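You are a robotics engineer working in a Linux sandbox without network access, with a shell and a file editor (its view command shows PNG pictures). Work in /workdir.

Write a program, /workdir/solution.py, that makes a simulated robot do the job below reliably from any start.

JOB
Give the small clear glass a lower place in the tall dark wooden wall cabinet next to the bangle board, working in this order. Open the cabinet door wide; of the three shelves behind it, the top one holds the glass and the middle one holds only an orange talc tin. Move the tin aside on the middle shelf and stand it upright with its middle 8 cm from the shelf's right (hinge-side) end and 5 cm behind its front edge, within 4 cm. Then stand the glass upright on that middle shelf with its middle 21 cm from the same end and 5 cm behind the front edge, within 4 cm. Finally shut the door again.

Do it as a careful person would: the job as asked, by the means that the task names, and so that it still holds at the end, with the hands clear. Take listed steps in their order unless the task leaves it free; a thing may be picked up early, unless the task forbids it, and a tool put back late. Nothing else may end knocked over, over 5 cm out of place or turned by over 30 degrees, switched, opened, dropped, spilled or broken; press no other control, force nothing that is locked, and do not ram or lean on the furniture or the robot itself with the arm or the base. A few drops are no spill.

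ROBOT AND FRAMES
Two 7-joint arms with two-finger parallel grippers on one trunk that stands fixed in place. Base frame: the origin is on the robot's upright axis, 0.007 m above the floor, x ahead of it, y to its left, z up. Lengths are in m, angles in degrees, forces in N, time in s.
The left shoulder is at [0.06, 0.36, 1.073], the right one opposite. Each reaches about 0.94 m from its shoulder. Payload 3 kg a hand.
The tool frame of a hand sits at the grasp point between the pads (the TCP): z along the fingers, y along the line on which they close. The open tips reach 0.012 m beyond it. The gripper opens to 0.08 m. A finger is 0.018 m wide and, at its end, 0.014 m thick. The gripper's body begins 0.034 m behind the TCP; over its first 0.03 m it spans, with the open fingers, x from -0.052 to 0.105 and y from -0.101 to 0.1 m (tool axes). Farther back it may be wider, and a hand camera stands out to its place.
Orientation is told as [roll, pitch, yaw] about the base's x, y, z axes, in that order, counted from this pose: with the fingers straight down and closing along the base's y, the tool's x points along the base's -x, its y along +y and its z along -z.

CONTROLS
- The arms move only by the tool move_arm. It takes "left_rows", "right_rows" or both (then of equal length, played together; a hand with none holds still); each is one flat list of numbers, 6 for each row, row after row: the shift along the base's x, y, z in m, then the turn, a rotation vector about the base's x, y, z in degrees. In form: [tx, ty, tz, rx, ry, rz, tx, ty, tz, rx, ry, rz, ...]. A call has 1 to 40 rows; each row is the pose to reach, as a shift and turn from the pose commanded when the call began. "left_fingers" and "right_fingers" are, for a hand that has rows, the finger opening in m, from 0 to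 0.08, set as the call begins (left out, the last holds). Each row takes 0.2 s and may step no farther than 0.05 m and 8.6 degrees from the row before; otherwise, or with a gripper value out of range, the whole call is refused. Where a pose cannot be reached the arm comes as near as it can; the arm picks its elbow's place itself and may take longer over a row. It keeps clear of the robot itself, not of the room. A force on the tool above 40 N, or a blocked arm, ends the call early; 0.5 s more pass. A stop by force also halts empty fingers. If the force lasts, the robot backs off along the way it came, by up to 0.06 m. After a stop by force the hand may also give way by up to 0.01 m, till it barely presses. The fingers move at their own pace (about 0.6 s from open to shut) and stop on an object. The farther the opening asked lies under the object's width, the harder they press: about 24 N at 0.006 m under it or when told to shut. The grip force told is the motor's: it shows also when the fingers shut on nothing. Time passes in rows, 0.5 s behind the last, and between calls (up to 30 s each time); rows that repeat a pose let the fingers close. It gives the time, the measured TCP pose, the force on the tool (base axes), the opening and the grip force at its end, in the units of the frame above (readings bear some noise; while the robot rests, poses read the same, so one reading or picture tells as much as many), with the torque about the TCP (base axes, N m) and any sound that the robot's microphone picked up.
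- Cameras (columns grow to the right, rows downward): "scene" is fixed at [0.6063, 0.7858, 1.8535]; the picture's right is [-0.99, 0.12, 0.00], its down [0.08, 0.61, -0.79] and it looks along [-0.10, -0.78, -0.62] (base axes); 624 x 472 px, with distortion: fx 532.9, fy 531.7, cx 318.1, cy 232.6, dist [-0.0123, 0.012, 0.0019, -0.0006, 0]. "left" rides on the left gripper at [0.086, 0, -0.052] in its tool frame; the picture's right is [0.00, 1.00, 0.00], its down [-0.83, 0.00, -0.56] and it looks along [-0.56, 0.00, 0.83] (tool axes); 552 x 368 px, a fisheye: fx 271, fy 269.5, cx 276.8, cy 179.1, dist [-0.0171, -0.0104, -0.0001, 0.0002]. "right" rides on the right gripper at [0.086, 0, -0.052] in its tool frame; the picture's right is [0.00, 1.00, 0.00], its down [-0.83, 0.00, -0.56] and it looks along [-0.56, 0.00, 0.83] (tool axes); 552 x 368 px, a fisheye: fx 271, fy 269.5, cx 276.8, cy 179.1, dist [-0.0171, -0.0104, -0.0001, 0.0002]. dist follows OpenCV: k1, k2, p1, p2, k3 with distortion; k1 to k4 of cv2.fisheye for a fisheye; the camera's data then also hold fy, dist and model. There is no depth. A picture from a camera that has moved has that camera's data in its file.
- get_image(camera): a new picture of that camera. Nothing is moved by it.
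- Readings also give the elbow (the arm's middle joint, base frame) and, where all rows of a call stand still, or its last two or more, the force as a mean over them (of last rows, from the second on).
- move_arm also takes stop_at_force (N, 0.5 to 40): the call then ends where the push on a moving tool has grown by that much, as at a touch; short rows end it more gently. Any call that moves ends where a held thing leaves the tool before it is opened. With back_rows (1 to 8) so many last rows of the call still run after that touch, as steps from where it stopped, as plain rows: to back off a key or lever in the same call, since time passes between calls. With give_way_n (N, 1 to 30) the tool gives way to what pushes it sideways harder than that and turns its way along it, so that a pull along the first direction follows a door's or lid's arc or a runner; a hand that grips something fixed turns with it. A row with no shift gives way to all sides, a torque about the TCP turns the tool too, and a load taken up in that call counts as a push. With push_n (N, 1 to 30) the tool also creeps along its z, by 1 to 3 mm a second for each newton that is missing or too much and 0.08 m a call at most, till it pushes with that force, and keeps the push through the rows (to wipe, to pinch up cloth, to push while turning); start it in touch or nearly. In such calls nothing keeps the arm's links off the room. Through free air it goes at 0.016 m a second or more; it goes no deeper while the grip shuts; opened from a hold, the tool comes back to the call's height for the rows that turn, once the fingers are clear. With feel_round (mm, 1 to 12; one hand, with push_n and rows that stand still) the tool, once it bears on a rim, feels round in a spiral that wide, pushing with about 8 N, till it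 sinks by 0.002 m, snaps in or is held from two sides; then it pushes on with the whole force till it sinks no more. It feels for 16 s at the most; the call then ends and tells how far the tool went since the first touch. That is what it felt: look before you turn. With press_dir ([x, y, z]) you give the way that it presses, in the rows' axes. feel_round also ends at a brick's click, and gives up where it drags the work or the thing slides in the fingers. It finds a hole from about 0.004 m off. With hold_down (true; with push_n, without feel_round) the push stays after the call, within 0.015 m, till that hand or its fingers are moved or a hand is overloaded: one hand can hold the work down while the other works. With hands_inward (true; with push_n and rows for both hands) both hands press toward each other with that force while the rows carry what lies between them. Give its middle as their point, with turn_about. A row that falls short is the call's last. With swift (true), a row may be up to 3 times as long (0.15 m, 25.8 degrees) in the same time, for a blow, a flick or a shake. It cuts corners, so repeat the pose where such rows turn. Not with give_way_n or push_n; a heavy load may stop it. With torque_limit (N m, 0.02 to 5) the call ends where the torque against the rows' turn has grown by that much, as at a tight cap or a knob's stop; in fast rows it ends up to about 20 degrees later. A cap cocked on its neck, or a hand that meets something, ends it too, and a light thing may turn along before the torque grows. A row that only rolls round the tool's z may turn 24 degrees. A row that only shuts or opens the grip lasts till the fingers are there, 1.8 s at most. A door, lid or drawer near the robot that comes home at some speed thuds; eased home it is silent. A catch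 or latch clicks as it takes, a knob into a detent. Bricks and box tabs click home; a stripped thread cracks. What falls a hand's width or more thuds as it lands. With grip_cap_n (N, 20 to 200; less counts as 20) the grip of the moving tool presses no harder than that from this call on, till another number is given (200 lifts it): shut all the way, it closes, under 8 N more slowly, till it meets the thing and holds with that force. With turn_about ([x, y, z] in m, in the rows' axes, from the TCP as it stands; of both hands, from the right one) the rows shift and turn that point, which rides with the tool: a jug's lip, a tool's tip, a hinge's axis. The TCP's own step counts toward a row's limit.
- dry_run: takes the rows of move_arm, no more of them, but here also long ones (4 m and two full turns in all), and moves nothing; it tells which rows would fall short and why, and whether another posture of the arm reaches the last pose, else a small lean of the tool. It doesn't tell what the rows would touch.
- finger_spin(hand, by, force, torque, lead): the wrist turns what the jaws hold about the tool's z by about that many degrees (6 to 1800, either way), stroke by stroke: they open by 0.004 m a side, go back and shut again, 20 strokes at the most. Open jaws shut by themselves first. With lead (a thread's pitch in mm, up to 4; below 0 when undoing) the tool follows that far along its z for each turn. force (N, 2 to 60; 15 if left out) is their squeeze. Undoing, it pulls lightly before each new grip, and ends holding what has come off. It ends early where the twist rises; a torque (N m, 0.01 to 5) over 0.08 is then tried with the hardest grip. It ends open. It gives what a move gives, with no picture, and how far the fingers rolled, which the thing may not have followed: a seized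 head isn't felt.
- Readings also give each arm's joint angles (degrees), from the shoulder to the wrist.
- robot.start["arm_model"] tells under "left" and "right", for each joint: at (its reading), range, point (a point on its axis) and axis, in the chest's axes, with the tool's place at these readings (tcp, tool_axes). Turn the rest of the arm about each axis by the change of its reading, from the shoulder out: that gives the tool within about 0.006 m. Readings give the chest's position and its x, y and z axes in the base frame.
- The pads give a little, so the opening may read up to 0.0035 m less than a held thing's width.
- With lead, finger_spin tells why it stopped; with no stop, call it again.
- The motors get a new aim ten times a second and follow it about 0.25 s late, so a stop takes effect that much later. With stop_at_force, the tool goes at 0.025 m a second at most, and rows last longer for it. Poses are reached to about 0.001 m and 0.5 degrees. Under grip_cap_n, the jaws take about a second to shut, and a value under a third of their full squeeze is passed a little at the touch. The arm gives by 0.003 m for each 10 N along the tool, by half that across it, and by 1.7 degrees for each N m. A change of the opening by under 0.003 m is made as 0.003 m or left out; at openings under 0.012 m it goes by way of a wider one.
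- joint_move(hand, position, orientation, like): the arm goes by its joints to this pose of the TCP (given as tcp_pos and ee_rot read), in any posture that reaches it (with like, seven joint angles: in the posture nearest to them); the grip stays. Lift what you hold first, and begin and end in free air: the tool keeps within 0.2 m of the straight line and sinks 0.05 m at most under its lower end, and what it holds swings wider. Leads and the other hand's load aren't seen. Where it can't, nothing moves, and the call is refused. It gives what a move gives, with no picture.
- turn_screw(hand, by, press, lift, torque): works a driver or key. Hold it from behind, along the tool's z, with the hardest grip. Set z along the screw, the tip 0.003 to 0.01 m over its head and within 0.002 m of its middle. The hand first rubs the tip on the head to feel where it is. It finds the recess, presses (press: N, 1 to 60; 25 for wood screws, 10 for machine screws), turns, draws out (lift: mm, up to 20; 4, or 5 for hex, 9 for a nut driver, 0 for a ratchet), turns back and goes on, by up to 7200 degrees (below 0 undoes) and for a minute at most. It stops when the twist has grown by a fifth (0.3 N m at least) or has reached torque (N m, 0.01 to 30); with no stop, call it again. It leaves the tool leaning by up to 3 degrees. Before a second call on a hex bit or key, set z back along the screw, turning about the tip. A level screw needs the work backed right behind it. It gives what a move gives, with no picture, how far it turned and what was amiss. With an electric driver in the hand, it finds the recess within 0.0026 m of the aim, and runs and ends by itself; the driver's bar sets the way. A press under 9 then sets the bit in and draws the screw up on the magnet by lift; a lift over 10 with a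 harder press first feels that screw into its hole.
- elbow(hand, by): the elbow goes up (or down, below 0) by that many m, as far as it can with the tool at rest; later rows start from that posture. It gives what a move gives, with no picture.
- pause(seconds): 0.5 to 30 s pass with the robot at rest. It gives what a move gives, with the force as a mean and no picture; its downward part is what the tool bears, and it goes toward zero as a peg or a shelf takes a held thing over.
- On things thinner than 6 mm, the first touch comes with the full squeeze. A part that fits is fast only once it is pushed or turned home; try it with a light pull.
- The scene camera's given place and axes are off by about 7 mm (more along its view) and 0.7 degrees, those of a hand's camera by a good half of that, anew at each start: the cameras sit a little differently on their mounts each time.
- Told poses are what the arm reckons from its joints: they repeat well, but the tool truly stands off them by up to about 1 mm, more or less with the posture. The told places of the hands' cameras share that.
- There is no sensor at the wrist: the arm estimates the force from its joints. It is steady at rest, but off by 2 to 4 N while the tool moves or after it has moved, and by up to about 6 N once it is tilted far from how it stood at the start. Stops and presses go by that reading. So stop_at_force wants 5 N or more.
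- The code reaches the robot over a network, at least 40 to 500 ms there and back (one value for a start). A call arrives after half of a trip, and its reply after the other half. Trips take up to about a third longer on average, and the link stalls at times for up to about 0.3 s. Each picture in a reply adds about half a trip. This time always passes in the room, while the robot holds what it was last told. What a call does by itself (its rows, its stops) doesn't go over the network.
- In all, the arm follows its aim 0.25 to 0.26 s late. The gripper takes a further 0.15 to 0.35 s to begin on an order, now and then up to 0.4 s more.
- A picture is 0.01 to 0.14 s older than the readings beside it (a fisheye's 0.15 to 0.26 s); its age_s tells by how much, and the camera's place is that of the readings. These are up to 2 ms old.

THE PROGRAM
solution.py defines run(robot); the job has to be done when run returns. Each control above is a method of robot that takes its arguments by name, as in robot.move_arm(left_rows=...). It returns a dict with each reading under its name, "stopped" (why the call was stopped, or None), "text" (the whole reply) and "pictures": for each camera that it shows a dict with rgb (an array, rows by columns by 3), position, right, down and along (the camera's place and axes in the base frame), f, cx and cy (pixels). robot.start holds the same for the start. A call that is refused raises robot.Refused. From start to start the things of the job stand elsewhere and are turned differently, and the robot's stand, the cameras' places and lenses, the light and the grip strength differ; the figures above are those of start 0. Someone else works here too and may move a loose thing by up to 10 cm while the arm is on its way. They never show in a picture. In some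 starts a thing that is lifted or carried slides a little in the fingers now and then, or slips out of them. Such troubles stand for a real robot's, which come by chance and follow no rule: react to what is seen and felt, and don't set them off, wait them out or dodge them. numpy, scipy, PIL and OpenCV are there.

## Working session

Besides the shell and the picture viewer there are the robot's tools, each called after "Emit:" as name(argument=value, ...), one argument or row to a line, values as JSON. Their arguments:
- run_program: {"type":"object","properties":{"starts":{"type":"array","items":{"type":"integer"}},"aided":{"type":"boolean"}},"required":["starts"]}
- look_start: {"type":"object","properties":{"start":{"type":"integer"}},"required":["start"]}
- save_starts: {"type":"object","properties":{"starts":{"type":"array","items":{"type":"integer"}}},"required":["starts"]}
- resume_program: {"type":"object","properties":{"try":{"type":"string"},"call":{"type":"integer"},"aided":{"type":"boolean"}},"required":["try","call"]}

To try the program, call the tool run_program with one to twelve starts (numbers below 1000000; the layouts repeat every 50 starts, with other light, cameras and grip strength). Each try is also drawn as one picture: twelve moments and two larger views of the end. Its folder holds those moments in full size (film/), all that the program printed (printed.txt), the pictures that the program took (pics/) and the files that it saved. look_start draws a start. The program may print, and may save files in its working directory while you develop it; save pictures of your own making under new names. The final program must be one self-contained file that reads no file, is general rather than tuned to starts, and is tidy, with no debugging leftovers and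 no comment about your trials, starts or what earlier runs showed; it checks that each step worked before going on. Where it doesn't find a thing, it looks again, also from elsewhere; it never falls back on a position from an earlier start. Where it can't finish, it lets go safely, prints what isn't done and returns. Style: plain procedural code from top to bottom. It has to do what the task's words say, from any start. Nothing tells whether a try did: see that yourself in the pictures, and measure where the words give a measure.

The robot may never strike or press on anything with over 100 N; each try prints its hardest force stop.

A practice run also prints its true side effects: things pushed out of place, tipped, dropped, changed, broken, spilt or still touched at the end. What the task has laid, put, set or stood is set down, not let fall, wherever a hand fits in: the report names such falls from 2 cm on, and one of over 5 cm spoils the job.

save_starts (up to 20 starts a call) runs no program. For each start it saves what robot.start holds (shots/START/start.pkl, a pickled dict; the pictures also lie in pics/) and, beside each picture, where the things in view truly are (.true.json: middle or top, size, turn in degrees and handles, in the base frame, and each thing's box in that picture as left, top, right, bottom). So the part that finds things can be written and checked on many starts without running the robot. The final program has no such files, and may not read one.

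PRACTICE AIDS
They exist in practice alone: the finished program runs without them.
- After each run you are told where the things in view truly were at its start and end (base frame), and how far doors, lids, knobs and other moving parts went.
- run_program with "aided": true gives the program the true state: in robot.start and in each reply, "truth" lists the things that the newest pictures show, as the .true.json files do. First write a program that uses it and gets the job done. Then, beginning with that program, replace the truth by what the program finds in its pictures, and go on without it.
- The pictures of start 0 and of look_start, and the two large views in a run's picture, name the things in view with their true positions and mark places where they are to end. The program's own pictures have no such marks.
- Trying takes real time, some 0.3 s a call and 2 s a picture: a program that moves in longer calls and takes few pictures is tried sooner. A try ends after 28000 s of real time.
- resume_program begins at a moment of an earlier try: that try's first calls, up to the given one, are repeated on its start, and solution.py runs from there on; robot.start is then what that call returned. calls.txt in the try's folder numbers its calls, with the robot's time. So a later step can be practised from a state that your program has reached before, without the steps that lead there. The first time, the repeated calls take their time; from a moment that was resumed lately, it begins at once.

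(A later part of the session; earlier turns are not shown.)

```bash
cd /workdir && cat build.sh && wc -l src/*.py && cat src/a_head.py src/b_geom.py
```

```text
cd /workdir
if [ "$1" = final ]; then cat src/[a-f]_*.py | grep -v '# DEV' > solution.py; else cat src/[a-f]_*.py src/z_dev.py > solution.py; fi
python -c "import ast;ast.parse(open('solution.py').read())"; wc -l solution.py
   87 src/a_head.py
  250 src/b_geom.py
  169 src/c_plan.py
  192 src/d_see.py
  118 src/e_move.py
  282 src/f_job.py
   42 src/z_dev.py
 1140 total
"""Moves the small glass from the top shelf of the wall cabinet to its middle shelf.

The cabinet, its door, the tin and the glass are found with the hand cameras. Each motion is
played through on a model of the arms and the furniture before it is made.
Lengths are in m, angles in degrees, forces in N.
"""
import itertools

import cv2
import numpy as np
from scipy.optimize import least_squares
from scipy.spatial.distance import cdist
from scipy.spatial.transform import Rotation

# The furniture's build in the cabinet's frame: its origin lies on the floor under the hinge,
# x points into the cabinet and y along the shut door, away from the hinge.
FRONT_X, DOOR_WIDTH = 0.004, 0.439
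AJAR = 30.0                             # how the arms reckon with the door till it is measured
WIDE_OPEN, WIDEST_OPEN = 95.0, 108.0
HANDLE, HANDLE_WIDTH = np.array([-0.031, 0.389, 1.105]), 0.012
SHELF_FRONT_X, SHELF_END_Y = 0.032, 0.01
MIDDLE_SHELF_Z, TOP_SHELF_Z = 0.95, 1.32

# The things on the shelves. "outline" gives height and radius at the lower and the upper end of
# the part that stands out from the dark wood, "tone" the mix of red, green and blue in which it does.
TIN = {"name": "tin", "radius": 0.0215, "height": 0.125, "shelf": MIDDLE_SHELF_Z,
       "outline": ((0.001, 0.0215), (0.123, 0.0203)), "tone": (1, 0, 0),
       "goal": np.array([SHELF_FRONT_X + 0.05, SHELF_END_Y + 0.08, MIDDLE_SHELF_Z])}
GLASS = {"name": "glass", "radius": 0.028, "height": 0.06, "shelf": TOP_SHELF_Z,
         "outline": ((0.003, 0.0245), (0.06, 0.028)), "tone": (0, 0, 1),
         "goal": np.array([SHELF_FRONT_X + 0.05, SHELF_END_Y + 0.21, MIDDLE_SHELF_Z])}
CANS = [{"name": name, "radius": 0.024, "height": 0.17,
         "outline": ((0.123, 0.022), (0.169, 0.022)), "tone": (1, -1, 0)} for name in ("first can", "second can")]
RIM_RADIUS = 0.026                      # to the middle of the glass's wall
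ACROSS = 0.008                          # how far off the glass's middle the open fingers still span it
HANDY_Y = 0.135                         # where the gripper fits between the door and the cans

# Places of the left hand's camera, with its roll. Opposite rolls show how it sits on its mount.
FRONT_VIEWS = [((-0.35, 0.05, 1.55), 0), ((-0.35, 0.47, 1.58), 0), ((-0.3, 0.7, 1.58), 0),
               ((-0.35, 0.7, 1.45), 180), ((-0.42, 0.47, 1.45), 180), ((-0.42, 0.05, 1.45), 180)]
SHELF_VIEWS = [((-0.3, 0.35, 1.4), 180), ((-0.3, 0.2, 1.45), 0), ((-0.28, 0.3, 1.25), 0)]

# The robot.
OTHER = {"left": "right", "right": "left"}
FINGERS_DOWN = np.diag([-1.0, 1.0, -1.0])
PLATE_FRONT_X = 0.165
PAD_AHEAD = 0.003                       # from the TCP to the middle of the pads
FULL_OPENING, HANDLE_OPENING = 0.08, 0.036
FINGERTIP = np.array([-0.009, 0.0, 0.012])      # its lower corner, in the tool frame
HANDLE_STAND_OFF, THING_STAND_OFF, LIFT = 0.05, 0.11, 0.018
UPRIGHT = np.array([0.0, 0.0, 0.0, 0.0, 0.0, 180.0, 0.0])
PARKED = np.array([-10.0, -42.0, -25.0, 75.0, 0.0, 100.0, 0.0])
LEAN = 45.0                             # of the upper arm; with a lower elbow joint_move may stray
HOP = np.array([20, 10, 20, 20, 25, 25, 30])    # the most that each joint turns in one joint_move
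UP = np.array([0.0, 0.0, 1.0])

# Balls that cover the upright right arm: (link, x, y, z, radius), counted from the shoulder.
# The left arm is its mirror image.
LINK_BALLS = [
    (0, 0, 0, -0.26, 0.085), (0, 0, 0, -0.17, 0.062), (0, 0, -0.03, -0.09, 0.065),
    (0, 0, -0.072, 0, 0.06), (1, 0, 0, 0, 0.062), (1, 0, 0.072, 0, 0.06),
    (1, 0, 0.04, 0.075, 0.062), (1, 0, 0, 0.14, 0.06), (2, 0, 0, 0.22, 0.06),
    (2, 0.04, 0.035, 0.275, 0.06), (2, 0.083, 0.058, 0.316, 0.056),
    (3, 0.083, 0, 0.316, 0.056), (3, 0.083, -0.058, 0.316, 0.056),
    (3, 0.04, -0.035, 0.36, 0.06), (3, 0, 0, 0.42, 0.06), (4, 0, 0.005, 0.48, 0.058),
    (4, 0, 0.05, 0.53, 0.048), (4, 0, 0.08, 0.58, 0.037), (4, 0, 0.09, 0.635, 0.038),
    (4, 0, 0.08, 0.7, 0.055), (5, 0, 0.01, 0.7, 0.054), (5, 0.088, 0, 0.735, 0.05),
    (5, 0.088, 0, 0.68, 0.05), (6, 0.088, 0, 0.62, 0.048),
    (6, 0.064, -0.064, 0.617, 0.03), (6, 0.112, -0.064, 0.617, 0.03)]
# Balls that cover the gripper's body and its camera: (x, y, z, radius) in the tool frame.
BODY_BALLS = (
    [(0, y, z, 0.031) for y in np.linspace(-0.069, 0.069, 7) for z in (-0.065, -0.095)]
    + [(x, y, z, 0.012) for x in (-0.014, 0.014) for y in (-0.0885, 0.0885) for z in (-0.046, -0.1)]
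    + [(-0.043, -0.008, -0.054, 0.012), (-0.043, 0.008, -0.054, 0.012), (-0.034, 0, -0.08, 0.021),
       (0.092, 0, -0.066, 0.029), (0.055, 0, -0.085, 0.018)])
ARM_BALL_COUNT = len(LINK_BALLS) + len(BODY_BALLS)
# The gap that each ball should keep, the fingers' four included, and each joint from its limits.
# The slack of a posture is its smallest gap in these units.
WANTED_GAPS = np.repeat([0.025, 0.008, 0.004], [len(LINK_BALLS), len(BODY_BALLS), 4])
WANTED_PLAY = np.array([7, 7, 7, 3, 7, 7, 7])
FAILED = -2.0


class Unfinished(Exception):
    """The job can't be carried on."""


# ---------------------------------------------------------------- geometry

def turn_about(axis, angle):
    """Rotation matrices about a unit axis, for one angle or an array of them."""
    skew = np.cross(np.eye(3), axis)
    angle = np.radians(angle)[..., None, None]
    return np.eye(3) + np.sin(angle) * skew + (1 - np.cos(angle)) * (skew @ skew)


def points(x, y, z):
    return np.stack(np.broadcast_arrays(x, y, z), axis=-1).astype(float)


def tool_axes(yaw, pitch, roll=0.0):
    """Axes of a tool that heads for yaw and dips by pitch; at roll 0 its camera is on top."""
    level = np.array([[0.0, 0.0, 1.0], [0.0, -1.0, 0.0], [1.0, 0.0, 0.0]])
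    return turn_about(UP, yaw) @ turn_about([0, 1, 0], pitch) @ level @ turn_about(UP, roll)


def to_base(cabinet, places):
    """From the cabinet's frame to the base frame; cabinet is [x, y, z, yaw]."""
    return places @ turn_about(UP, cabinet[3]).T + cabinet[:3]


def to_cabinet(cabinet, places):
    return (places - cabinet[:3]) @ turn_about(UP, cabinet[3])


# ---------------------------------------------------------------- model of the arms

def link_frames(arm, postures):
    """Turn and shift of each link, for an array of postures."""
    turn, shift, turns, shifts = np.eye(3), np.zeros(3), [], []
    for joint, (point, axis) in enumerate(zip(arm["point"], arm["axis"])):
        pivot = shift + turn @ point
        turn = turn @ turn_about(axis, postures[:, joint] - arm["at"][joint])
        shift = pivot - turn @ point
        turns.append(turn)
        shifts.append(shift)
    return np.stack(turns, axis=1), np.stack(shifts, axis=1)


def forward(arm, postures):
    """The TCP, the tool's axes, and the joints' points and axes, for an array of postures."""
    turns, shifts = link_frames(arm, postures)
    return (turns[:, 6] @ arm["tcp"] + shifts[:, 6], turns[:, 6] @ arm["tool_axes"].T,
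            np.einsum("njab,jb->nja", turns, arm["point"]) + shifts,
            np.einsum("njab,jb->nja", turns, arm["axis"]))


def arm_model(start, hand):
    """The arm as it stands upright in the base frame, with the balls that cover it."""
    arm = {key: np.array(value, float) for key, value in start["arm_model"][hand].items()}
    arm["axis"] /= np.linalg.norm(arm["axis"], axis=1, keepdims=True)
    tcp, axes, point, axis = (part[0] for part in forward(arm, UPRIGHT[None]))
    tcp, point = tcp + start["chest position"], point + start["chest position"]
    links, body = np.array(LINK_BALLS), np.array(BODY_BALLS)
    if hand == "left":
        links[:, 2] *= -1
    link = np.r_[links[:, 0].astype(int), [6] * len(body)]
    arm.update(at=UPRIGHT, tcp=tcp, tool_axes=axes.T, point=point, axis=axis, link=link,
               centre=np.vstack([point[0] + links[:, 1:4], tcp + body[:, :3] @ axes.T]),
               radius=np.r_[links[:, 4], body[:, 3]])
    return arm


def inverse(arm, postures, places, axes, rounds):
    """Steps the postures to the poses by least joint motion, as the robot's own control does."""
    for _ in range(rounds):
        tcp, now, point, axis = forward(arm, postures)
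        twist = 0.5 * np.cross(now, axes, axis=-2).sum(axis=-1)
        error = np.hstack([places - tcp, 0.3 * twist])
        jacobian = np.concatenate([np.cross(axis, tcp[:, None] - point), 0.3 * axis], axis=2)
        normal = jacobian.transpose(0, 2, 1) @ jacobian + 1e-4 * np.eye(6)
        step = np.degrees(jacobian @ np.linalg.solve(normal, error[..., None]))[..., 0]
        step /= np.maximum(1, np.abs(step).max(axis=1, keepdims=True) / 30)
        postures = np.clip(postures + step, *arm["range"].T)
    tcp, now, _, _ = forward(arm, postures)
    miss = np.linalg.norm(places - tcp, axis=1) + 0.2 * np.linalg.norm(axes - now, axis=(1, 2))
    return postures, miss < 0.003


def balls(arm, postures, opening):
    """Centres and radii of the balls that cover the arm; those of the fingers come last."""
    fingers = np.array([[0, side * (opening / 2 + out), z]
                        for side in (-1, 1) for out, z in ((0.006, 0.003), (0.014, -0.019))])
    centre = np.vstack([arm["centre"], arm["tcp"] + fingers @ arm["tool_axes"]])
    link = np.r_[arm["link"], [6] * 4]
    turns, shifts = link_frames(arm, postures)
    return (np.einsum("nkab,kb->nka", turns[:, link], centre) + shifts[:, link],
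            np.r_[arm["radius"], 0.011, 0.013, 0.011, 0.013])


# ---------------------------------------------------------------- model of the room

# Boxes as (x from, x to, y from, y to, z from, z to).
STAND_BOXES = [                                     # in the base frame
    (-0.22, PLATE_FRONT_X, -0.52, 0.52, 0, 0.75),   # plate
    (-0.21, -0.15, -0.03, 0.03, 0, 1.55),           # mast
    (-0.23, -0.05, -0.09, 0.09, 1.48, 1.63),        # head
    (-2, 2, 0.6, 2, 0, 1.0), (-2, 2, -2, -0.6, 0, 1.0),
    (-2, 2, 0.95, 2, 0, 3), (-2, 2, -2, -0.95, 0, 3), (-2, -0.42, -2, 2, 0, 3), (-2, 2, -2, 2, 2.0, 3)]
FURNITURE_BOXES = [                                 # in the cabinet's frame
    (0.003, 0.24, -0.018, 0.001, 0.55, 2.1),        # side panel at the hinge
    (0.003, 0.24, 0.439, 2.0, 0.55, 2.1),           # other side panel and the next cabinet
    (-0.055, 0.01, 0.48, 2.0, 0.55, 1.7),           # cards on their hooks
    (0.222, 1.0, -2.0, 2.0, 0, 3),                  # back and wall
    (SHELF_FRONT_X, 0.24, 0, 0.44, 0.55, MIDDLE_SHELF_Z),
    (SHELF_FRONT_X - 0.004, 0.24, 0, 0.44, TOP_SHELF_Z - 0.022, TOP_SHELF_Z),
    (0.003, 0.24, -0.8, 0.44, 1.655, 2.1),          # roof and the open shelves
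    (-0.22, 0.24, -1.2, -0.05, 0, 0.92),            # counter
    (0.03, 0.24, -1.2, -0.02, 0, 1.7)]              # bangle board and what stands before it
DOOR_BOX = (FRONT_X, 0.021, 0, DOOR_WIDTH, 0.56, 1.67)
HANDLE_BOX = (-0.037, FRONT_X, 0.383, 0.395, 1.0, 1.142)


def box_gap(places, *boxes):
    """The distance of each place from the nearest of the boxes."""
    parts = np.ascontiguousarray(np.moveaxis(places, -1, 0), np.float32)
    squares = [sum((part - part.clip(low, high)) ** 2 for part, low, high in zip(parts, box[::2], box[1::2]))
               for box in boxes]
    return np.sqrt(np.min(squares, axis=0))


def cylinder_gap(places, foot, radius, height):
    x, y, z = np.moveaxis(places - foot, -1, 0)
    return np.sqrt(np.maximum(np.sqrt(x ** 2 + y ** 2) - radius, 0) ** 2 + (z - z.clip(0, height)) ** 2)


def slack(job, hand, postures, opening, door=None):
    """How well each posture keeps off its limits, the robot and the room: 1 is enough, 0 a touch.

    door gives the door's angle for each posture while the hand is at its handle.
    """
    arm, cabinet = job["arms"][hand], job["cabinet"]
    centres, radii = balls(arm, postures, opening)
    others, sizes = balls(job["arms"][OTHER[hand]], posture_of(job, OTHER[hand])[None], FULL_OPENING)
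    to_other = cdist(others[0, sizes > 0.02], centres.reshape(-1, 3)) - sizes[sizes > 0.02, None]
    gap = np.minimum(box_gap(centres, *STAND_BOXES), to_other.min(axis=0).reshape(len(centres), -1) - 0.015)
    near, far = arm["link"] <= 2, np.flatnonzero(arm["link"] >= 5)
    for index in np.flatnonzero(near):
        apart = np.sqrt(((centres[:, far] - centres[:, [index]]) ** 2) @ np.ones(3))
        gap[:, far] = np.minimum(gap[:, far], apart - radii[index] - 0.01)
    if cabinet is not None:
        inside = to_cabinet(cabinet, centres)
        on_door = inside @ turn_about(UP, job["door"] if door is None else door)
        to_handle = box_gap(on_door, HANDLE_BOX)
        if door is not None:
            to_handle[:, ARM_BALL_COUNT:] = 1
        gap = np.min([gap, to_handle, box_gap(on_door, DOOR_BOX), box_gap(inside, *FURNITURE_BOXES)]
                     + [cylinder_gap(inside, *shape) for shape in job["standing"].values()], axis=0)
    room = ((gap - radii) / WANTED_GAPS)[:, 2:].min(axis=1)
    low, high = arm["range"].T
    return np.minimum(room, (np.minimum(postures - low, high - postures) / WANTED_PLAY).min(axis=1))


def play(job, hand, postures, opening, places, axes, doors=None):
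    """The slack at each pose of several paths of the tool, begun in those postures.

    Once a path is out of reach or deep in an obstacle, the rest of it gets FAILED.
    """
    postures, rooms = postures.copy(), np.full(places.shape[:2], FAILED)
    live = np.arange(len(postures))
    for row in range(places.shape[1]):
        moved, reached = inverse(job["arms"][hand], postures[live], places[live, row], axes[live, row], 2)
        calm = (20 - np.abs(moved - postures[live]).max(axis=1)) / 6
        room = np.minimum(calm, slack(job, hand, moved, opening, None if doors is None else doors[live, row]))
        postures[live], going = moved, reached & (room > FAILED)
        live = live[going]
        rooms[live, row] = room[going]
        if not len(live):
            break
    return rooms


def is_free(job, hand, path):
    """Whether the tool can follow the path from the posture that the arm has now."""
    opening = job["readings"][hand + "_grip_width"]
    print("replay", play(job, hand, posture_of(job, hand)[None], opening, *(part[None] for part in path)).min())  # DEV
    return play(job, hand, posture_of(job, hand)[None], opening, *(part[None] for part in path)).min() > 0


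def search(job, hand, opening, ranges, lay_out, count=700, generations=7):
    """Breeds the choices within ranges, and a first posture, toward the path with most merit.

    lay_out(choices) gives the paths as play takes them, and a bonus for each.
    The result is the best choice, with its posture, slack and merit.
    """
    arm, now, random = job["arms"][hand], posture_of(job, hand), job["random"]
    low, high = np.array(list(ranges.values()), float).T
    values = random.uniform(low, high, (3 * count, len(low)))
    seeds = random.uniform([-90, -70, -100, 60, -150, 0, -170], [120, 60, 100, 150, 150, 120, 90], (3 * count, 7))
    seeds[:count // 2] = now
    for generation in range(generations):
        path, bonus = lay_out(dict(zip(ranges, values.T[..., None])))
        postures, _ = inverse(arm, seeds, path[0][:, 0], path[1][:, 0], 10 if generation else 25)
        rooms = play(job, hand, postures, opening, *path)
        least = rooms.min(axis=1)
        merit = (np.minimum(least, 2) + 12 * np.minimum(least, 0.9) + 6 * np.minimum(rooms, 1.3).mean(axis=1)
                 + np.ravel(bonus) - np.abs(postures - now).max(axis=1) / 300
                 - np.maximum(np.abs(postures[:, 1]) - LEAN, 0) / 20)
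        order = np.argsort(-merit)[:count // 12]
        best = dict(zip(ranges, values[order[0]]), hand=hand, posture=postures[order[0]],
                    slack=least[order[0]], merit=merit[order[0]])
        parents, is_child = np.resize(order, count), np.arange(count)[:, None] >= len(order)
        spread = is_child * random.uniform(0.2, 1, (count, 1)) * 0.88 ** generation
        values = np.clip(values[parents] + spread * random.normal(0, (high - low) / 5, (count, len(low))), low, high)
        seeds = postures[parents] + spread * random.normal(0, 25, (count, 7))
    return best


def joint_way(job, hand, goal):
    """Postures that lead through free air to the goal, from two random trees grown to meet."""
    now, opening, random = posture_of(job, hand), job["readings"][hand + "_grip_width"], job["random"]
    ends = np.array([now, goal])
    end_slack = np.minimum(slack(job, hand, ends, opening), 1.5)

    def farthest(a, b):
        line = np.linspace(a, b, int(np.abs(b - a).max() / 1.5) + 2)
        from_ends = np.abs(line[:, None] - ends).max(axis=2)
        wanted = np.minimum((end_slack - 0.3 + from_ends / 40).min(axis=1), 1.3)
        blocked = np.flatnonzero(slack(job, hand, line, opening) < wanted)
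        return line[max(blocked[0] - 3, 0)] if len(blocked) else b

    trees, target = [[[now]], [[goal]]], goal
    for _ in range(6000):
        for tree in trees:
            branch = tree[np.linalg.norm([b[-1] for b in tree] - target, axis=1).argmin()]
            tip = farthest(branch[-1], target)
            tree.append(branch + [tip])
            met, target = tip is target, tip
        if met:
            break
        trees.reverse()
        target = now + random.uniform(size=7) * (goal - now) + random.normal(0, random.uniform(10, 50), 7)
        target[1] = np.clip(target[1], min(-LEAN, *ends[:, 1]), max(LEAN, *ends[:, 1]))
    else:
        raise Unfinished(f"the {hand} arm finds no free way")
    there, back = (tree[-1] for tree in (trees if trees[0][0][0] is now else trees[::-1]))
    way, index, short = there + back[-2::-1], 0, []
    while index < len(way) - 1:
        index = max(k for k in range(index + 1, len(way)) if k == index + 1 or farthest(way[index], way[k]) is way[k])
        short.append(way[index])
    return short


def posture_of(job, hand):
    return np.array(job["readings"][hand + "_joint angles"], float)
```

```bash
cd /workdir && cat src/c_plan.py
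```

```text
# ---------------------------------------------------------------- plans

def plan_rest(job, hand):
    """The parked posture, turned about the shoulder as far as the furniture asks."""
    turns = np.arange(-60, 61, 10)
    postures = PARKED + turns[:, None] * np.eye(7)[0]
    return postures[np.argmax(np.minimum(slack(job, hand, postures, FULL_OPENING), 2) - np.abs(turns) / 100)]


def alone(job, hand):
    """The job as it will be with the other arm parked."""
    return dict(job, readings={**job["readings"], OTHER[hand] + "_joint angles": plan_rest(job, OTHER[hand])})


def plan_view(job, hand, eye, target, roll, leeway):
    """A posture in which the hand's camera looks from about eye at target (cabinet's frame)."""
    def lay_out(choice):
        shift = points(choice["x"], choice["y"], choice["z"])
        camera = to_base(job["cabinet"], eye + leeway * shift)
        x, y, z = np.moveaxis(to_base(job["cabinet"], np.array(target)) - camera, -1, 0)
        axes = tool_axes(np.degrees(np.arctan2(y, x)), -np.degrees(np.arctan2(z, np.hypot(x, y))),
                         roll + 300 * leeway * choice["roll"]) @ turn_about([0, 1, 0], 34.0)
        off_centre = (shift ** 2).sum(axis=2) + choice["roll"] ** 2
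        return (camera - axes @ [0.086, 0, -0.052], axes), -0.3 * off_centre

    return search(job, hand, FULL_OPENING, dict.fromkeys(("x", "y", "z", "roll"), (-1, 1)), lay_out, 200, 4)


def handle_poses(cabinet, grip, angles, stand_off=0.0):
    """Poses of a tool that holds the handle's bar, or stands off it, at those angles of the door."""
    share = np.minimum(np.abs(angles - grip["from"]) / np.maximum(np.abs(grip["to"] - grip["from"]), 85), 1)
    skew = (1 - share) ** 2 * grip["skew0"] + 2 * share * (1 - share) * grip["skew1"] + share ** 2 * grip["skew2"]
    axes = tool_axes(cabinet[3] + angles + skew, grip["pitch"], 180 * np.round(grip["flip"]))
    bar = to_base(cabinet, turn_about(UP, angles) @ HANDLE)
    return bar - (PAD_AHEAD + np.reshape(stand_off, (-1, 1))) * axes[..., 2], axes


def swing_path(cabinet, grip):
    """The path to the handle, round with the door and off it again, with the door's angles."""
    doors = grip["from"] + (grip["to"] - grip["from"]) * np.r_[[0] * 4, np.linspace(0, 1, 33), [1] * 4]
    stand_off = np.r_[np.linspace(HANDLE_STAND_OFF, 0, 5), [0] * 31, np.linspace(0, HANDLE_STAND_OFF, 5)]
    return (*handle_poses(cabinet, grip, doors, stand_off), doors)


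def plan_swing(job, target):
    """A hand and a grip on the handle that take the door to the target, or else far toward it."""
    now, plans = job["door"], []

    def lay_out(grip):
        return swing_path(job["cabinet"], grip), 8 * (grip["to"] - now) / (target - now)

    for least, hand in itertools.product((1, 0.1), ("right", "left")):
        ranges = {"from": (now, now), "to": sorted((now + least * (target - now), target)), "flip": (0, 1),
                  "pitch": (-10, 68), "skew0": (-50, 30), "skew1": (-60, 40), "skew2": (-50, 30)}
        plans.append(search(alone(job, hand), hand, HANDLE_OPENING, ranges, lay_out))
        print("swing", plans[-1])  # DEV
        if least == 1 and plans[-1]["slack"] > 0.9:
            return plans[-1]
    return max(plans, key=lambda plan: plan["merit"])


def hold_height(thing, pitch):
    """How high above its foot the pads take a thing, so that its top stays off the gripper's body."""
    dip = np.radians(np.maximum(pitch, 1))
    return thing["height"] - np.minimum((0.032 - thing["radius"] * np.cos(dip)) / np.sin(dip), 0.38 * thing["height"])


def hold_pose(cabinet, thing, pitch, foot, heading):
    """Pose of a tool whose pads lie on a thing that stands at foot (cabinet's frame)."""
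    axes = tool_axes(cabinet[3] + heading, pitch)
    return to_base(cabinet, foot + points(0, 0, hold_height(thing, pitch))) - PAD_AHEAD * axes[..., 2], axes


def carry_stations(thing, foot, way):
    """The stations of a carry: each a place of the thing's foot and a heading of the tool."""
    goal, lift = thing["goal"], LIFT * UP
    stations = {"before": (foot - THING_STAND_OFF * turn_about(UP, way["take"] + way["slant"])[..., 0], way["take"]),
                "at": (foot, way["take"]), "lifted": (foot + lift, way["take"])}
    if foot[2] > goal[2] + 0.1:
        stations["out"] = (points(way["out x"], foot[1] + way["out y"], foot[2] + LIFT), way["out"])
        stations["down"] = (points(way["out x"], way["down y"], goal[2] + 2 * LIFT), way["down"])
    stations.update(over=(goal + lift, way["put"]), put=(goal, way["put"]),
                    away=(goal + lift - THING_STAND_OFF * turn_about(UP, way["put"])[..., 0], way["put"]))
    return stations


def between(stations, steps):
    """Places and headings from station to station, in so many steps each."""
    feet, headings = [], []
    for ((foot0, heading0), (foot1, heading1)), count in zip(itertools.pairwise(stations.values()), steps):
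        share = np.linspace(0, 1, count + 1)[bool(feet):]
        headings.append(heading0 + share * (heading1 - heading0))
        feet.append(np.broadcast_to(foot0 + share[:, None] * (foot1 - foot0), headings[-1].shape + (3,)))
    return np.concatenate(feet, axis=-2), np.concatenate(headings, axis=-1)


def carry_path(cabinet, thing, foot, way):
    stations, steps = carry_stations(thing, foot, way), {"lifted": 1, "down": 12, "over": 7, "put": 1}
    return hold_pose(cabinet, thing, way["pitch"], *between(stations, [steps.get(name, 6) for name in stations][1:]))


def plan_carry(job, thing, foot):
    """How the left hand takes the thing from foot to its goal."""
    ranges = {"pitch": (8, 42), "take": (-60, 35), "slant": (-16, 5), "put": (-50, 10), "out": (-45, 20), "down": (-55, 10),
              "out x": (-0.08, -0.035), "out y": (-0.01, 0.04), "down y": (0.17, 0.27)}

    def lay_out(way):
        return carry_path(job["cabinet"], thing, foot, way), -way["pitch"] / 60 - np.abs(way["slant"]) / 60

    return search(job, "left", FULL_OPENING, ranges, lay_out)


def pinch_pose(cabinet, way, spot, heading):
    """Pose of a tool whose fingertips, over that spot of the shelf, are low enough to pinch the glass."""
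    axes = tool_axes(cabinet[3] + heading, way["pitch"])
    by_wall = np.abs(way["aside"]) > ACROSS
    under_rim = np.where(by_wall, 0.02 * np.tan(np.radians(np.minimum(way["pitch"], 30))), 0.025)
    return to_base(cabinet, spot + points(0, 0, GLASS["height"] - under_rim)) - axes @ FINGERTIP, axes


def draw_stations(foot, way):
    """The stations of a draw: each a spot under the fingertips and a heading of the tool.

    The gripper goes in and out on a straight lane through the gap between the door and the cans.
    """
    def on_lane(x):
        return points(x, way["lane y"] + (x - SHELF_FRONT_X) * np.tan(np.radians(way["lane"])), foot[2])

    def beside(place, heading, aside):
        return place + (turn_about(UP, heading) @ points(way["ahead"], aside, 0)[..., None])[..., 0]

    pinched = np.sign(way["aside"]) * RIM_RADIUS * (np.abs(way["aside"]) > ACROSS)
    at, put = beside(foot, way["take"], way["aside"]), beside(points(way["x"], way["y"], foot[2]), way["put"], pinched)
    bend, lift = on_lane(way["x"] + way["bend"] * (at[..., 0] - way["x"])), LIFT * UP
    return {"before": (on_lane(-0.03) + lift, way["lane"]), "in": (bend + lift, way["lane"]),
            "above": (at + lift, way["take"]), "at": (at, way["take"]), "back": (bend, way["lane"]),
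            "front": (on_lane(put[..., 0]), way["lane"] + way["early"] * (way["put"] - way["lane"])),
            "put": (put, way["put"]), "over": (put + lift, way["put"]),
            "away": (put + lift - 0.09 * turn_about(UP, way["away"])[..., 0], way["away"])}


def draw_path(cabinet, foot, way):
    return pinch_pose(cabinet, way, *between(draw_stations(foot, way), (10, 4, 1, 4, 4, 6, 1, 5)))


def plan_draw(job, hand, foot):
    """How a hand draws the glass toward HANDY_Y at the front, pinching it across or by one of its walls."""
    ranges = {"lane": (-26, -6), "lane y": (0.114, 0.128), "bend": (0.2, 1), "take": (-30, 20), "early": (0, 1),
              "put": (-20, 20), "x": (0.06, 0.07), "y": (0.07, 0.16), "away": (-30, 0)}
    pinches = [{"aside": (-ACROSS, ACROSS), "pitch": (3, 35), "ahead": (0, 0.009)},
               {"aside": (0.017, 0.06), "pitch": (16, 45), "ahead": (0.004, 0.009)},
               {"aside": (-0.06, -0.017), "pitch": (16, 45), "ahead": (0.004, 0.009)}]

    def lay_out(way):
        shallow = (np.abs(way["aside"]) > ACROSS) * np.maximum(30 - way["pitch"], 0) / 6
        firmness = 150 * way["ahead"] - 30 * np.abs(way["aside"]) - shallow
        return draw_path(job["cabinet"], foot, way), firmness - 60 * (way["x"] + np.abs(way["y"] - HANDY_Y))

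    plans = [search(alone(job, hand), hand, FULL_OPENING, ranges | pinch, lay_out, generations=12) for pinch in pinches]
    return max(plans, key=lambda plan: plan["merit"])


def widest_angle(cabinet, wanted):
    """How far the door opens toward the wanted angle before its edge comes to the robot's plate."""
    angles = np.arange(0, wanted + 0.1, 0.5)
    edge = to_base(cabinet, turn_about(UP, angles) @ [FRONT_X, DOOR_WIDTH, 0])
    return angles[np.logical_and.accumulate(edge[:, 0] > PLATE_FRONT_X + 0.003)].max()
```

```bash
cd /workdir && cat src/d_see.py src/e_move.py
```

```text
# ---------------------------------------------------------------- seeing

# What the cabinet and its surroundings look like: a rough colour and a flat box, in its frame.
DARK_WOOD, PALE_WOOD, WALL, CARD = (62, 50, 42), (150, 115, 65), (175, 150, 130), (170, 170, 165)
LANDMARKS = [
    (DARK_WOOD, (0, 0, 0.01, 0.4, 0.6, 1.6)),               # door
    ((65, 28, 36), (0.215, 0.215, -0.64, -0.1, 1.04, 1.6)),  # bangle board
    (WALL, (0.22, 0.22, -0.4, -0.1, 0.87, 1.02)),
    (WALL, (0.22, 0.22, -0.78, -0.67, 1.04, 1.6)),
    (PALE_WOOD, (-0.17, -0.1, -0.66, -0.06, 0.85, 0.85)),   # counter's top
    (PALE_WOOD, (-0.1, 0.2, -0.38, -0.32, 0.85, 0.85)),
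    (DARK_WOOD, (-0.16, -0.16, -0.64, -0.07, 0.3, 0.8)),    # counter's front
    (CARD, (-0.01, -0.01, 0.5, 0.62, 0.85, 1.03)),          # panel with cards
    (CARD, (-0.01, -0.01, 0.5, 0.8, 1.15, 1.33)),
    (DARK_WOOD, (0, 0, 0.47, 0.82, 1.05, 1.13)),
    (DARK_WOOD, (0, 0, 0.47, 0.7, 0.6, 0.82))]
# The pale front edges of the cabinet's boards: the two ends of the middle line, and the way across.
STRIP_WIDTH = 0.018
STRIPS = {"hinge side": ((0.004, -0.0115, 1.0), (0.004, -0.0115, 1.6), (0, 1, 0)),
          "far side": ((0.003, 0.45, 1.0), (0.003, 0.45, 1.6), (0, 1, 0)),
          "top shelf": ((0.028, 0.03, 1.3095), (0.028, 0.41, 1.3095), (0, 0, 1)),
          "middle shelf": ((0.028, 0.03, 0.9395), (0.028, 0.41, 0.9395), (0, 0, 1))}


def camera_axes(picture):
    return np.column_stack([picture["right"], picture["down"], picture["along"]])


def sample(picture, image, places):
    """Values of a hand camera's image at places in the base frame, and which of them are in view."""
    x, y, z = np.moveaxis((places - picture["position"]) @ camera_axes(picture), -1, 0)
    aside = np.hypot(x, y) + 1e-9
    angle = np.arctan2(aside, z)
    bent = angle * np.polyval([*picture["dist"][::-1], 1], angle ** 2)
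    across, down = bent * x / aside, bent * y / aside
    column, row = picture["cx"] + picture["f"] * across, picture["cy"] + picture["fy"] * down
    behind_hand = (down > 0.56) | ((down > 0.22) & (np.abs(across) > picture["opening"] * 4.5 - 0.04))
    seen = (angle < 0.98) & (row > 1) & ~behind_hand
    maps = [part.reshape(len(part), -1).astype(np.float32) for part in (column, row)]
    values = cv2.remap(image, *maps, cv2.INTER_LINEAR, borderMode=cv2.BORDER_REPLICATE)
    return values.reshape(seen.shape + image.shape[2:]), seen


def log_colours(picture, blur):
    return np.log(cv2.GaussianBlur(picture["rgb"].astype(np.float32), (0, 0), blur) + 8)


def masked_mean(values, mask, axis):
    return (values * mask).sum(axis=axis) / np.maximum(mask.sum(axis=axis), 1)


def rough_cabinet(pictures, random):
    """The cabinet's pose under which the landmarks fit the pictures best, and that fit (1 at most)."""
    spots, colours = [], []
    for colour, box in LANDMARKS:
        low, high = np.reshape(box, (3, 2)).T
        count = int(120 * np.sqrt(np.prod(np.sort(high - low)[1:])))
        spots.append(random.uniform(low, high, (count, 3)))
        colours += [colour] * count
    tones = np.array([[1 / 3, 1 / 3, 1 / 3], [1.5, -1.5, 0], [0, 1.5, -1.5]], np.float32).T
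    spots, expected = np.vstack(spots), np.log(np.array(colours) + 8) @ tones
    images = [log_colours(picture, 3) @ tones for picture in pictures]
    poses = random.uniform([0.3, -0.6, 0, -55], [1.0, 0.6, 0, 55], (12000, 4))
    for spread in (1, 0.7, 0.4, 0.2, 0.1, 0):
        places = spots @ turn_about(UP, poses[:, 3]).transpose(0, 2, 1) + poses[:, None, :3]
        score, total = 0, 0
        for picture, image in zip(pictures, images):
            values, seen = sample(picture, image, places)
            error = values - expected
            error -= np.clip(masked_mean(error, seen[..., None], 1), -0.5, 0.5)[:, None]
            score = score + ((np.exp(-(error ** 2).sum(axis=2) / 0.18) - 0.25) * seen).sum(axis=1)
            total = total + seen.sum(axis=1)
        order = np.argsort(-score)[:50]
        best, fit = poses[order[0]], score[order[0]] / max(total[order[0]], 150) + 0.25
        poses = np.repeat(poses[order], 30, axis=0) + spread * random.normal(0, [0.03, 0.03, 0, 4], (1500, 4))
    return best, fit


def remounted(picture, mount):
    """The picture with its camera shifted and turned by the error of its mount."""
    axes = camera_axes(picture)
    right, down, along = (axes @ Rotation.from_rotvec(mount[3:], degrees=True).as_matrix()).T
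    return dict(picture, position=picture["position"] + axes @ mount[:3], right=right, down=down, along=along)


def strip_sights(picture, cabinet, strip, reach):
    """Rays, in the camera's axes, to the middle of a pale strip, sought within reach of its place."""
    start, end, across = np.array(strip)
    offsets = np.arange(-reach - STRIP_WIDTH, reach + STRIP_WIDTH, 0.0005)
    middles = np.linspace(start, end, 12 * 8).reshape(12, 8, 1, 3)
    paleness = picture["rgb"].astype(np.float32) @ np.float32([0.6, 0.6, -0.8])
    values, seen = sample(picture, paleness, to_base(cabinet, middles + offsets[:, None] * across))
    profiles = cv2.GaussianBlur(values.mean(axis=1), (25, 1), 4)
    slopes, half = np.gradient(profiles, axis=1), round(STRIP_WIDTH / 0.001)
    rise, fall = slopes[:, :-2 * half], -slopes[:, 2 * half:]
    strength = np.sqrt(np.maximum(rise, 0) * np.maximum(fall, 0))
    found = seen.all(axis=(1, 2)) & (strength.max(axis=1) > 0.5)
    places = middles.mean(axis=(1, 2)) + offsets[half + strength.argmax(axis=1), None] * across
    rays = (to_base(cabinet, places[found]) - picture["position"]) @ camera_axes(picture)
    return rays / np.linalg.norm(rays, axis=1, keepdims=True)


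def fit_cabinet(job):
    """Fits the cabinet's pose and the left camera's mount to the pale strips in all views so far.

    Gives the name of a strip for each view in which it lies where the fit has it.
    """
    def misses(guess):
        for picture, name, rays in sights:
            picture = remounted(picture, guess[4:])
            normal = np.cross(*(to_base(guess[:4], np.array(STRIPS[name][:2])) - picture["position"]))
            yield picture["f"] * rays @ camera_axes(picture).T @ normal / np.linalg.norm(normal)

    def errors(guess):
        return np.concatenate([*misses(guess), (guess - expected) / spreads])

    expected = np.r_[job["cabinet"] * [1, 1, 0, 1], np.zeros(6)]
    spreads = np.array([0.05, 0.05, 0.01, 4, 0.003, 0.003, 0.004, 0.3, 0.3, 0.3])
    for reach, loss in ((0.05, "soft_l1"), (0.02, "soft_l1"), (0.004, "cauchy")):
        sights = [(picture, name, strip_sights(remounted(picture, job["mount"]), job["cabinet"], STRIPS[name], reach))
                  for picture, names in job["views"] for name in names]
        guess = least_squares(errors, np.r_[job["cabinet"], job["mount"]], x_scale=spreads, loss=loss).x
        job["cabinet"], job["mount"] = guess[:4], guess[4:]
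    job["sights"] = sights; job["misses"] = list(misses(guess))  # DEV
    return [name for (_, name, _), miss in zip(sights, misses(guess)) if (np.abs(miss) < 1.5).sum() >= 3]


def find_door(job, pictures, angles):
    """The angle at which the door's wood grain agrees between two pictures, or None."""
    grains, turns = [], turn_about(UP, angles)
    for picture in pictures:
        picture = remounted(picture, job["mount"])
        eye = to_cabinet(job["cabinet"], picture["position"]) @ turns
        face = points(np.where(eye[:, 0] < 0, *DOOR_BOX[:2])[:, None, None], np.arange(0.15, 0.42, 0.001),
                      np.arange(1.2, 1.6, 0.004)[:, None])
        places = to_base(job["cabinet"], face @ turns.transpose(0, 2, 1)[:, None])
        image = log_colours(picture, 0.5).mean(axis=2)
        grain = []
        for values, seen in (sample(picture, image, sheet) for sheet in places):
            fine, coarse = (cv2.GaussianBlur(values, (0, 0), blur, sigmaY=1.5) for blur in (1.5, 6))
            grain.append((np.clip(fine - coarse, -0.05, 0.05) * seen).ravel())
        grains.append(grain / np.sqrt(np.square(grain).sum(axis=1, keepdims=True) + 0.1))
    agreement = (grains[0] * grains[1]).sum(axis=1)
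    best = angles[agreement.argmax()]
    rival = agreement[np.abs(angles - best) > 3].max()
    print("!door", best, round(agreement.max(), 2), round(rival, 2), dev_true(job, "door"))  # DEV
    return best if agreement.max() > max(1.6 * rival, 0.15) else None


def outline(thing, feet, eye, grow):
    """Points round the outline that a thing, grown by that much, shows to the eye from each foot."""
    (low, low_radius), (high, high_radius) = thing["outline"]
    x, y, z = np.moveaxis(eye - feet, -1, 0)[..., None]
    radius_at_eye = low_radius + (high_radius - low_radius) * (z - low) / (high - low)
    side = np.arccos(np.clip(radius_at_eye / np.hypot(x, y), 0, 1))
    run, ones = np.linspace(-1, 1, 10), np.ones(10)
    top = np.where(z > high, np.pi + (np.pi - side) * run, side * run)
    angle = np.arctan2(y, x) + np.concatenate([side * ones, -side * ones, side * run, top], axis=-1)
    share = np.r_[0.5 + 0.45 * run, 0.5 + 0.45 * run, 0 * ones, ones]
    radius = low_radius + share * (high_radius - low_radius) + grow
    height = low - grow + share * (high - low + 2 * grow)
    return feet[:, None] + points(radius * np.cos(angle), radius * np.sin(angle), height)


def find_thing(job, picture, thing, shelf):
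    """The foot of a thing that stands upright on the shelf, not behind one that is known, or None."""
    picture = remounted(picture, job["mount"])
    eye, tone = to_cabinet(job["cabinet"], picture["position"]), np.float32(thing["tone"])

    def contrast(image, feet, grow):
        inner, _ = sample(picture, image, to_base(job["cabinet"], outline(thing, feet, eye, -grow)))
        outer, seen = sample(picture, image, to_base(job["cabinet"], outline(thing, feet, eye, grow)))
        return (inner - outer) * seen, np.maximum(seen.mean(axis=1), 0.7)

    feet = points(np.arange(0.03, 0.21, 0.003)[:, None], np.arange(0.02, 0.42, 0.003), shelf).reshape(-1, 3)
    for name, shape in job["standing"].items():
        if name != thing["name"]:
            sights = np.linspace(eye, feet + np.mean(thing["outline"], axis=0)[0] * UP, 30)
            feet = feet[cylinder_gap(sights, *shape).min(axis=0) > 0]
    steps, share = contrast(log_colours(picture, 0.7) @ tone, feet, 0.004)
    fits = np.clip(steps / 0.4, -1, 1).mean(axis=1) / share
    rival = fits[np.linalg.norm(feet - feet[fits.argmax()], axis=1) > 0.05].max()  # DEV
    if fits.max() < 0.88:
        print("!unseen", thing["name"], feet[fits.argmax()], round(fits.max(), 2), dev_true(job, thing["name"], feet[fits.argmax()]))  # DEV
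        return None
    nearby = np.linspace(-0.02, 0.02, 81)
    feet = feet[fits.argmax()] + points(nearby[:, None], nearby, 0).reshape(-1, 3)
    steps, share = contrast(cv2.GaussianBlur(picture["rgb"] @ tone, (0, 0), 1), feet, 0.0015)
    print("!" * int(fits.max() < 0.95 or rival > 0.88 and "can" not in thing["name"]) + "see", thing["name"], feet[steps.mean(axis=1).argmax()], round(fits.max(), 2), round(rival, 2), dev_true(job, thing["name"], feet[steps.mean(axis=1).argmax()]))  # DEV
    return feet[steps.mean(axis=1).argmax()]


# ---------------------------------------------------------------- moving

def pose_of(job, hand):
    turn = Rotation.from_euler("xyz", job["readings"][hand + "_ee_rot"], degrees=True).as_matrix()
    return np.array(job["readings"][hand + "_tcp_pos"]), turn @ FINGERS_DOWN


def follow(job, hand, places, axes, fingers=None, **options):
    """Leads the tool through the poses; gives why it was stopped, or None."""
    if fingers is not None:
        options[hand + "_fingers"] = fingers
    for first in range(0, len(places), 40):
        part, (place, turn) = slice(first, first + 40), job["aims"][hand]
        rows = np.hstack([places[part] - place, Rotation.from_matrix(axes[part] @ turn.T).as_rotvec(degrees=True)])
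        reply = job["robot"].move_arm(**{hand + "_rows": rows.ravel().tolist()}, **options)
        job["readings"].update(reply)
        if reply["stopped"] or "out of reach" in reply["text"]:
            job["aims"][hand] = pose_of(job, hand)
            return reply["stopped"] or "out of reach"
        job["aims"][hand] = places[part][-1], axes[part][-1]
    return None


def eased(count):
    """Shares of a way for rows that start and end softly; none is longer than 1 / count."""
    return 0.5 - 0.5 * np.cos(np.linspace(0, np.pi, int(count * np.pi / 2) + 2)[1:])


def move_to(job, hand, place, axes, step=0.025, **options):
    """Moves the tool in a straight line; gives why it was stopped, or None."""
    start, turn = job["aims"][hand]
    twist = Rotation.from_matrix(axes @ turn.T).as_rotvec()
    share = eased(max(np.linalg.norm(place - start), 0.25 * np.linalg.norm(twist)) / step)[:, None]
    return follow(job, hand, start + share * (place - start),
                  Rotation.from_rotvec(share * twist).as_matrix() @ turn, **options)


def feel_to(job, hand, place, axes, force=10, step=0.025):
    """Moves the tool straight till it touches something; gives whether it got there instead.

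    The force reading is unsteady in motion, so a stop is a touch only if another try gets no farther.
    """
    to_go = np.inf
    while move_to(job, hand, place, axes, step, stop_at_force=force):
        before, to_go = to_go, np.linalg.norm(place - pose_of(job, hand)[0])
        if to_go > before - 0.0015:
            return False
    return True


def set_fingers(job, hand, opening, **options):
    """Sets the fingers with the tool at rest; gives the opening that they reach."""
    place, axes = job["aims"][hand]
    follow(job, hand, np.array([place] * 4), np.array([axes] * 4), fingers=opening, **options)
    return job["readings"][hand + "_grip_width"]


def holds(job, hand, width):
    """Whether the fingers press on something of that width."""
    readings = job["readings"]
    return abs(readings[hand + "_grip_width"] - width) < 0.007 and readings[hand + "_grip_force"] > 8


def hop(job, hand, posture, leeway):
    """One joint move; gives whether it was made, with each joint ending within leeway of the posture."""
    place, axes, _, _ = (part[0] for part in forward(job["arms"][hand], posture[None]))
    angles = Rotation.from_matrix(axes @ FINGERS_DOWN).as_euler("xyz", degrees=True)
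    try:
        reply = job["robot"].joint_move(hand=hand, position=place.tolist(), orientation=angles.tolist(),
                                        like=posture.tolist())
    except job["robot"].Refused:
        return False
    job["readings"].update(reply)
    job["aims"][hand] = pose_of(job, hand) if reply["stopped"] else (place, axes)
    if reply["stopped"]:
        raise Unfinished(f"the {hand} arm was stopped on its way: {reply['stopped']}")
    if np.abs(posture_of(job, hand) - posture).max() > 12: print("!landed", hand, posture.round(), posture_of(job, hand))  # DEV
    return np.abs(posture_of(job, hand) - posture).max() < leeway


def travel(job, hand, goal):
    """Takes the arm through free air to a posture, in hops so short that it keeps to the way found.

    Gives whether it got there, if with the elbow a little elsewhere.
    """
    for fineness in (1, 1.5, 2.5, 4):
        last, hops = posture_of(job, hand), []
        for corner in joint_way(job, hand, goal):
            count = int(np.abs((corner - last) / HOP).max() * fineness) + 1
            hops += list(np.linspace(last, corner, count + 1)[1:])
            last = corner
        if all(hop(job, hand, posture, 15) for posture in hops[:-1]) and hop(job, hand, goal, 45):
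            return True
    return False


def park(job, hand):
    rest = plan_rest(job, hand)
    if np.abs(posture_of(job, hand) - rest).max() > 15:
        travel(job, hand, rest)


def photo(job, hand="left"):
    """A picture from the hand's camera, taken once the arm has come to rest."""
    job["readings"].update(job["robot"].pause(seconds=0.5))
    picture = job["robot"].get_image(camera=hand)["pictures"][hand]
    return dict(picture, opening=job["readings"][hand + "_grip_width"])


def look(job, eye, target, roll, leeway):
    """A picture by the left hand from as near to eye as it gets, toward target (cabinet's frame)."""
    for times in range(1, 5):
        plan = plan_view(job, "left", eye, target, roll, times * leeway)
        if plan["slack"] > 0.9 and travel(job, "left", plan["posture"]):
            break
    return photo(job)
```

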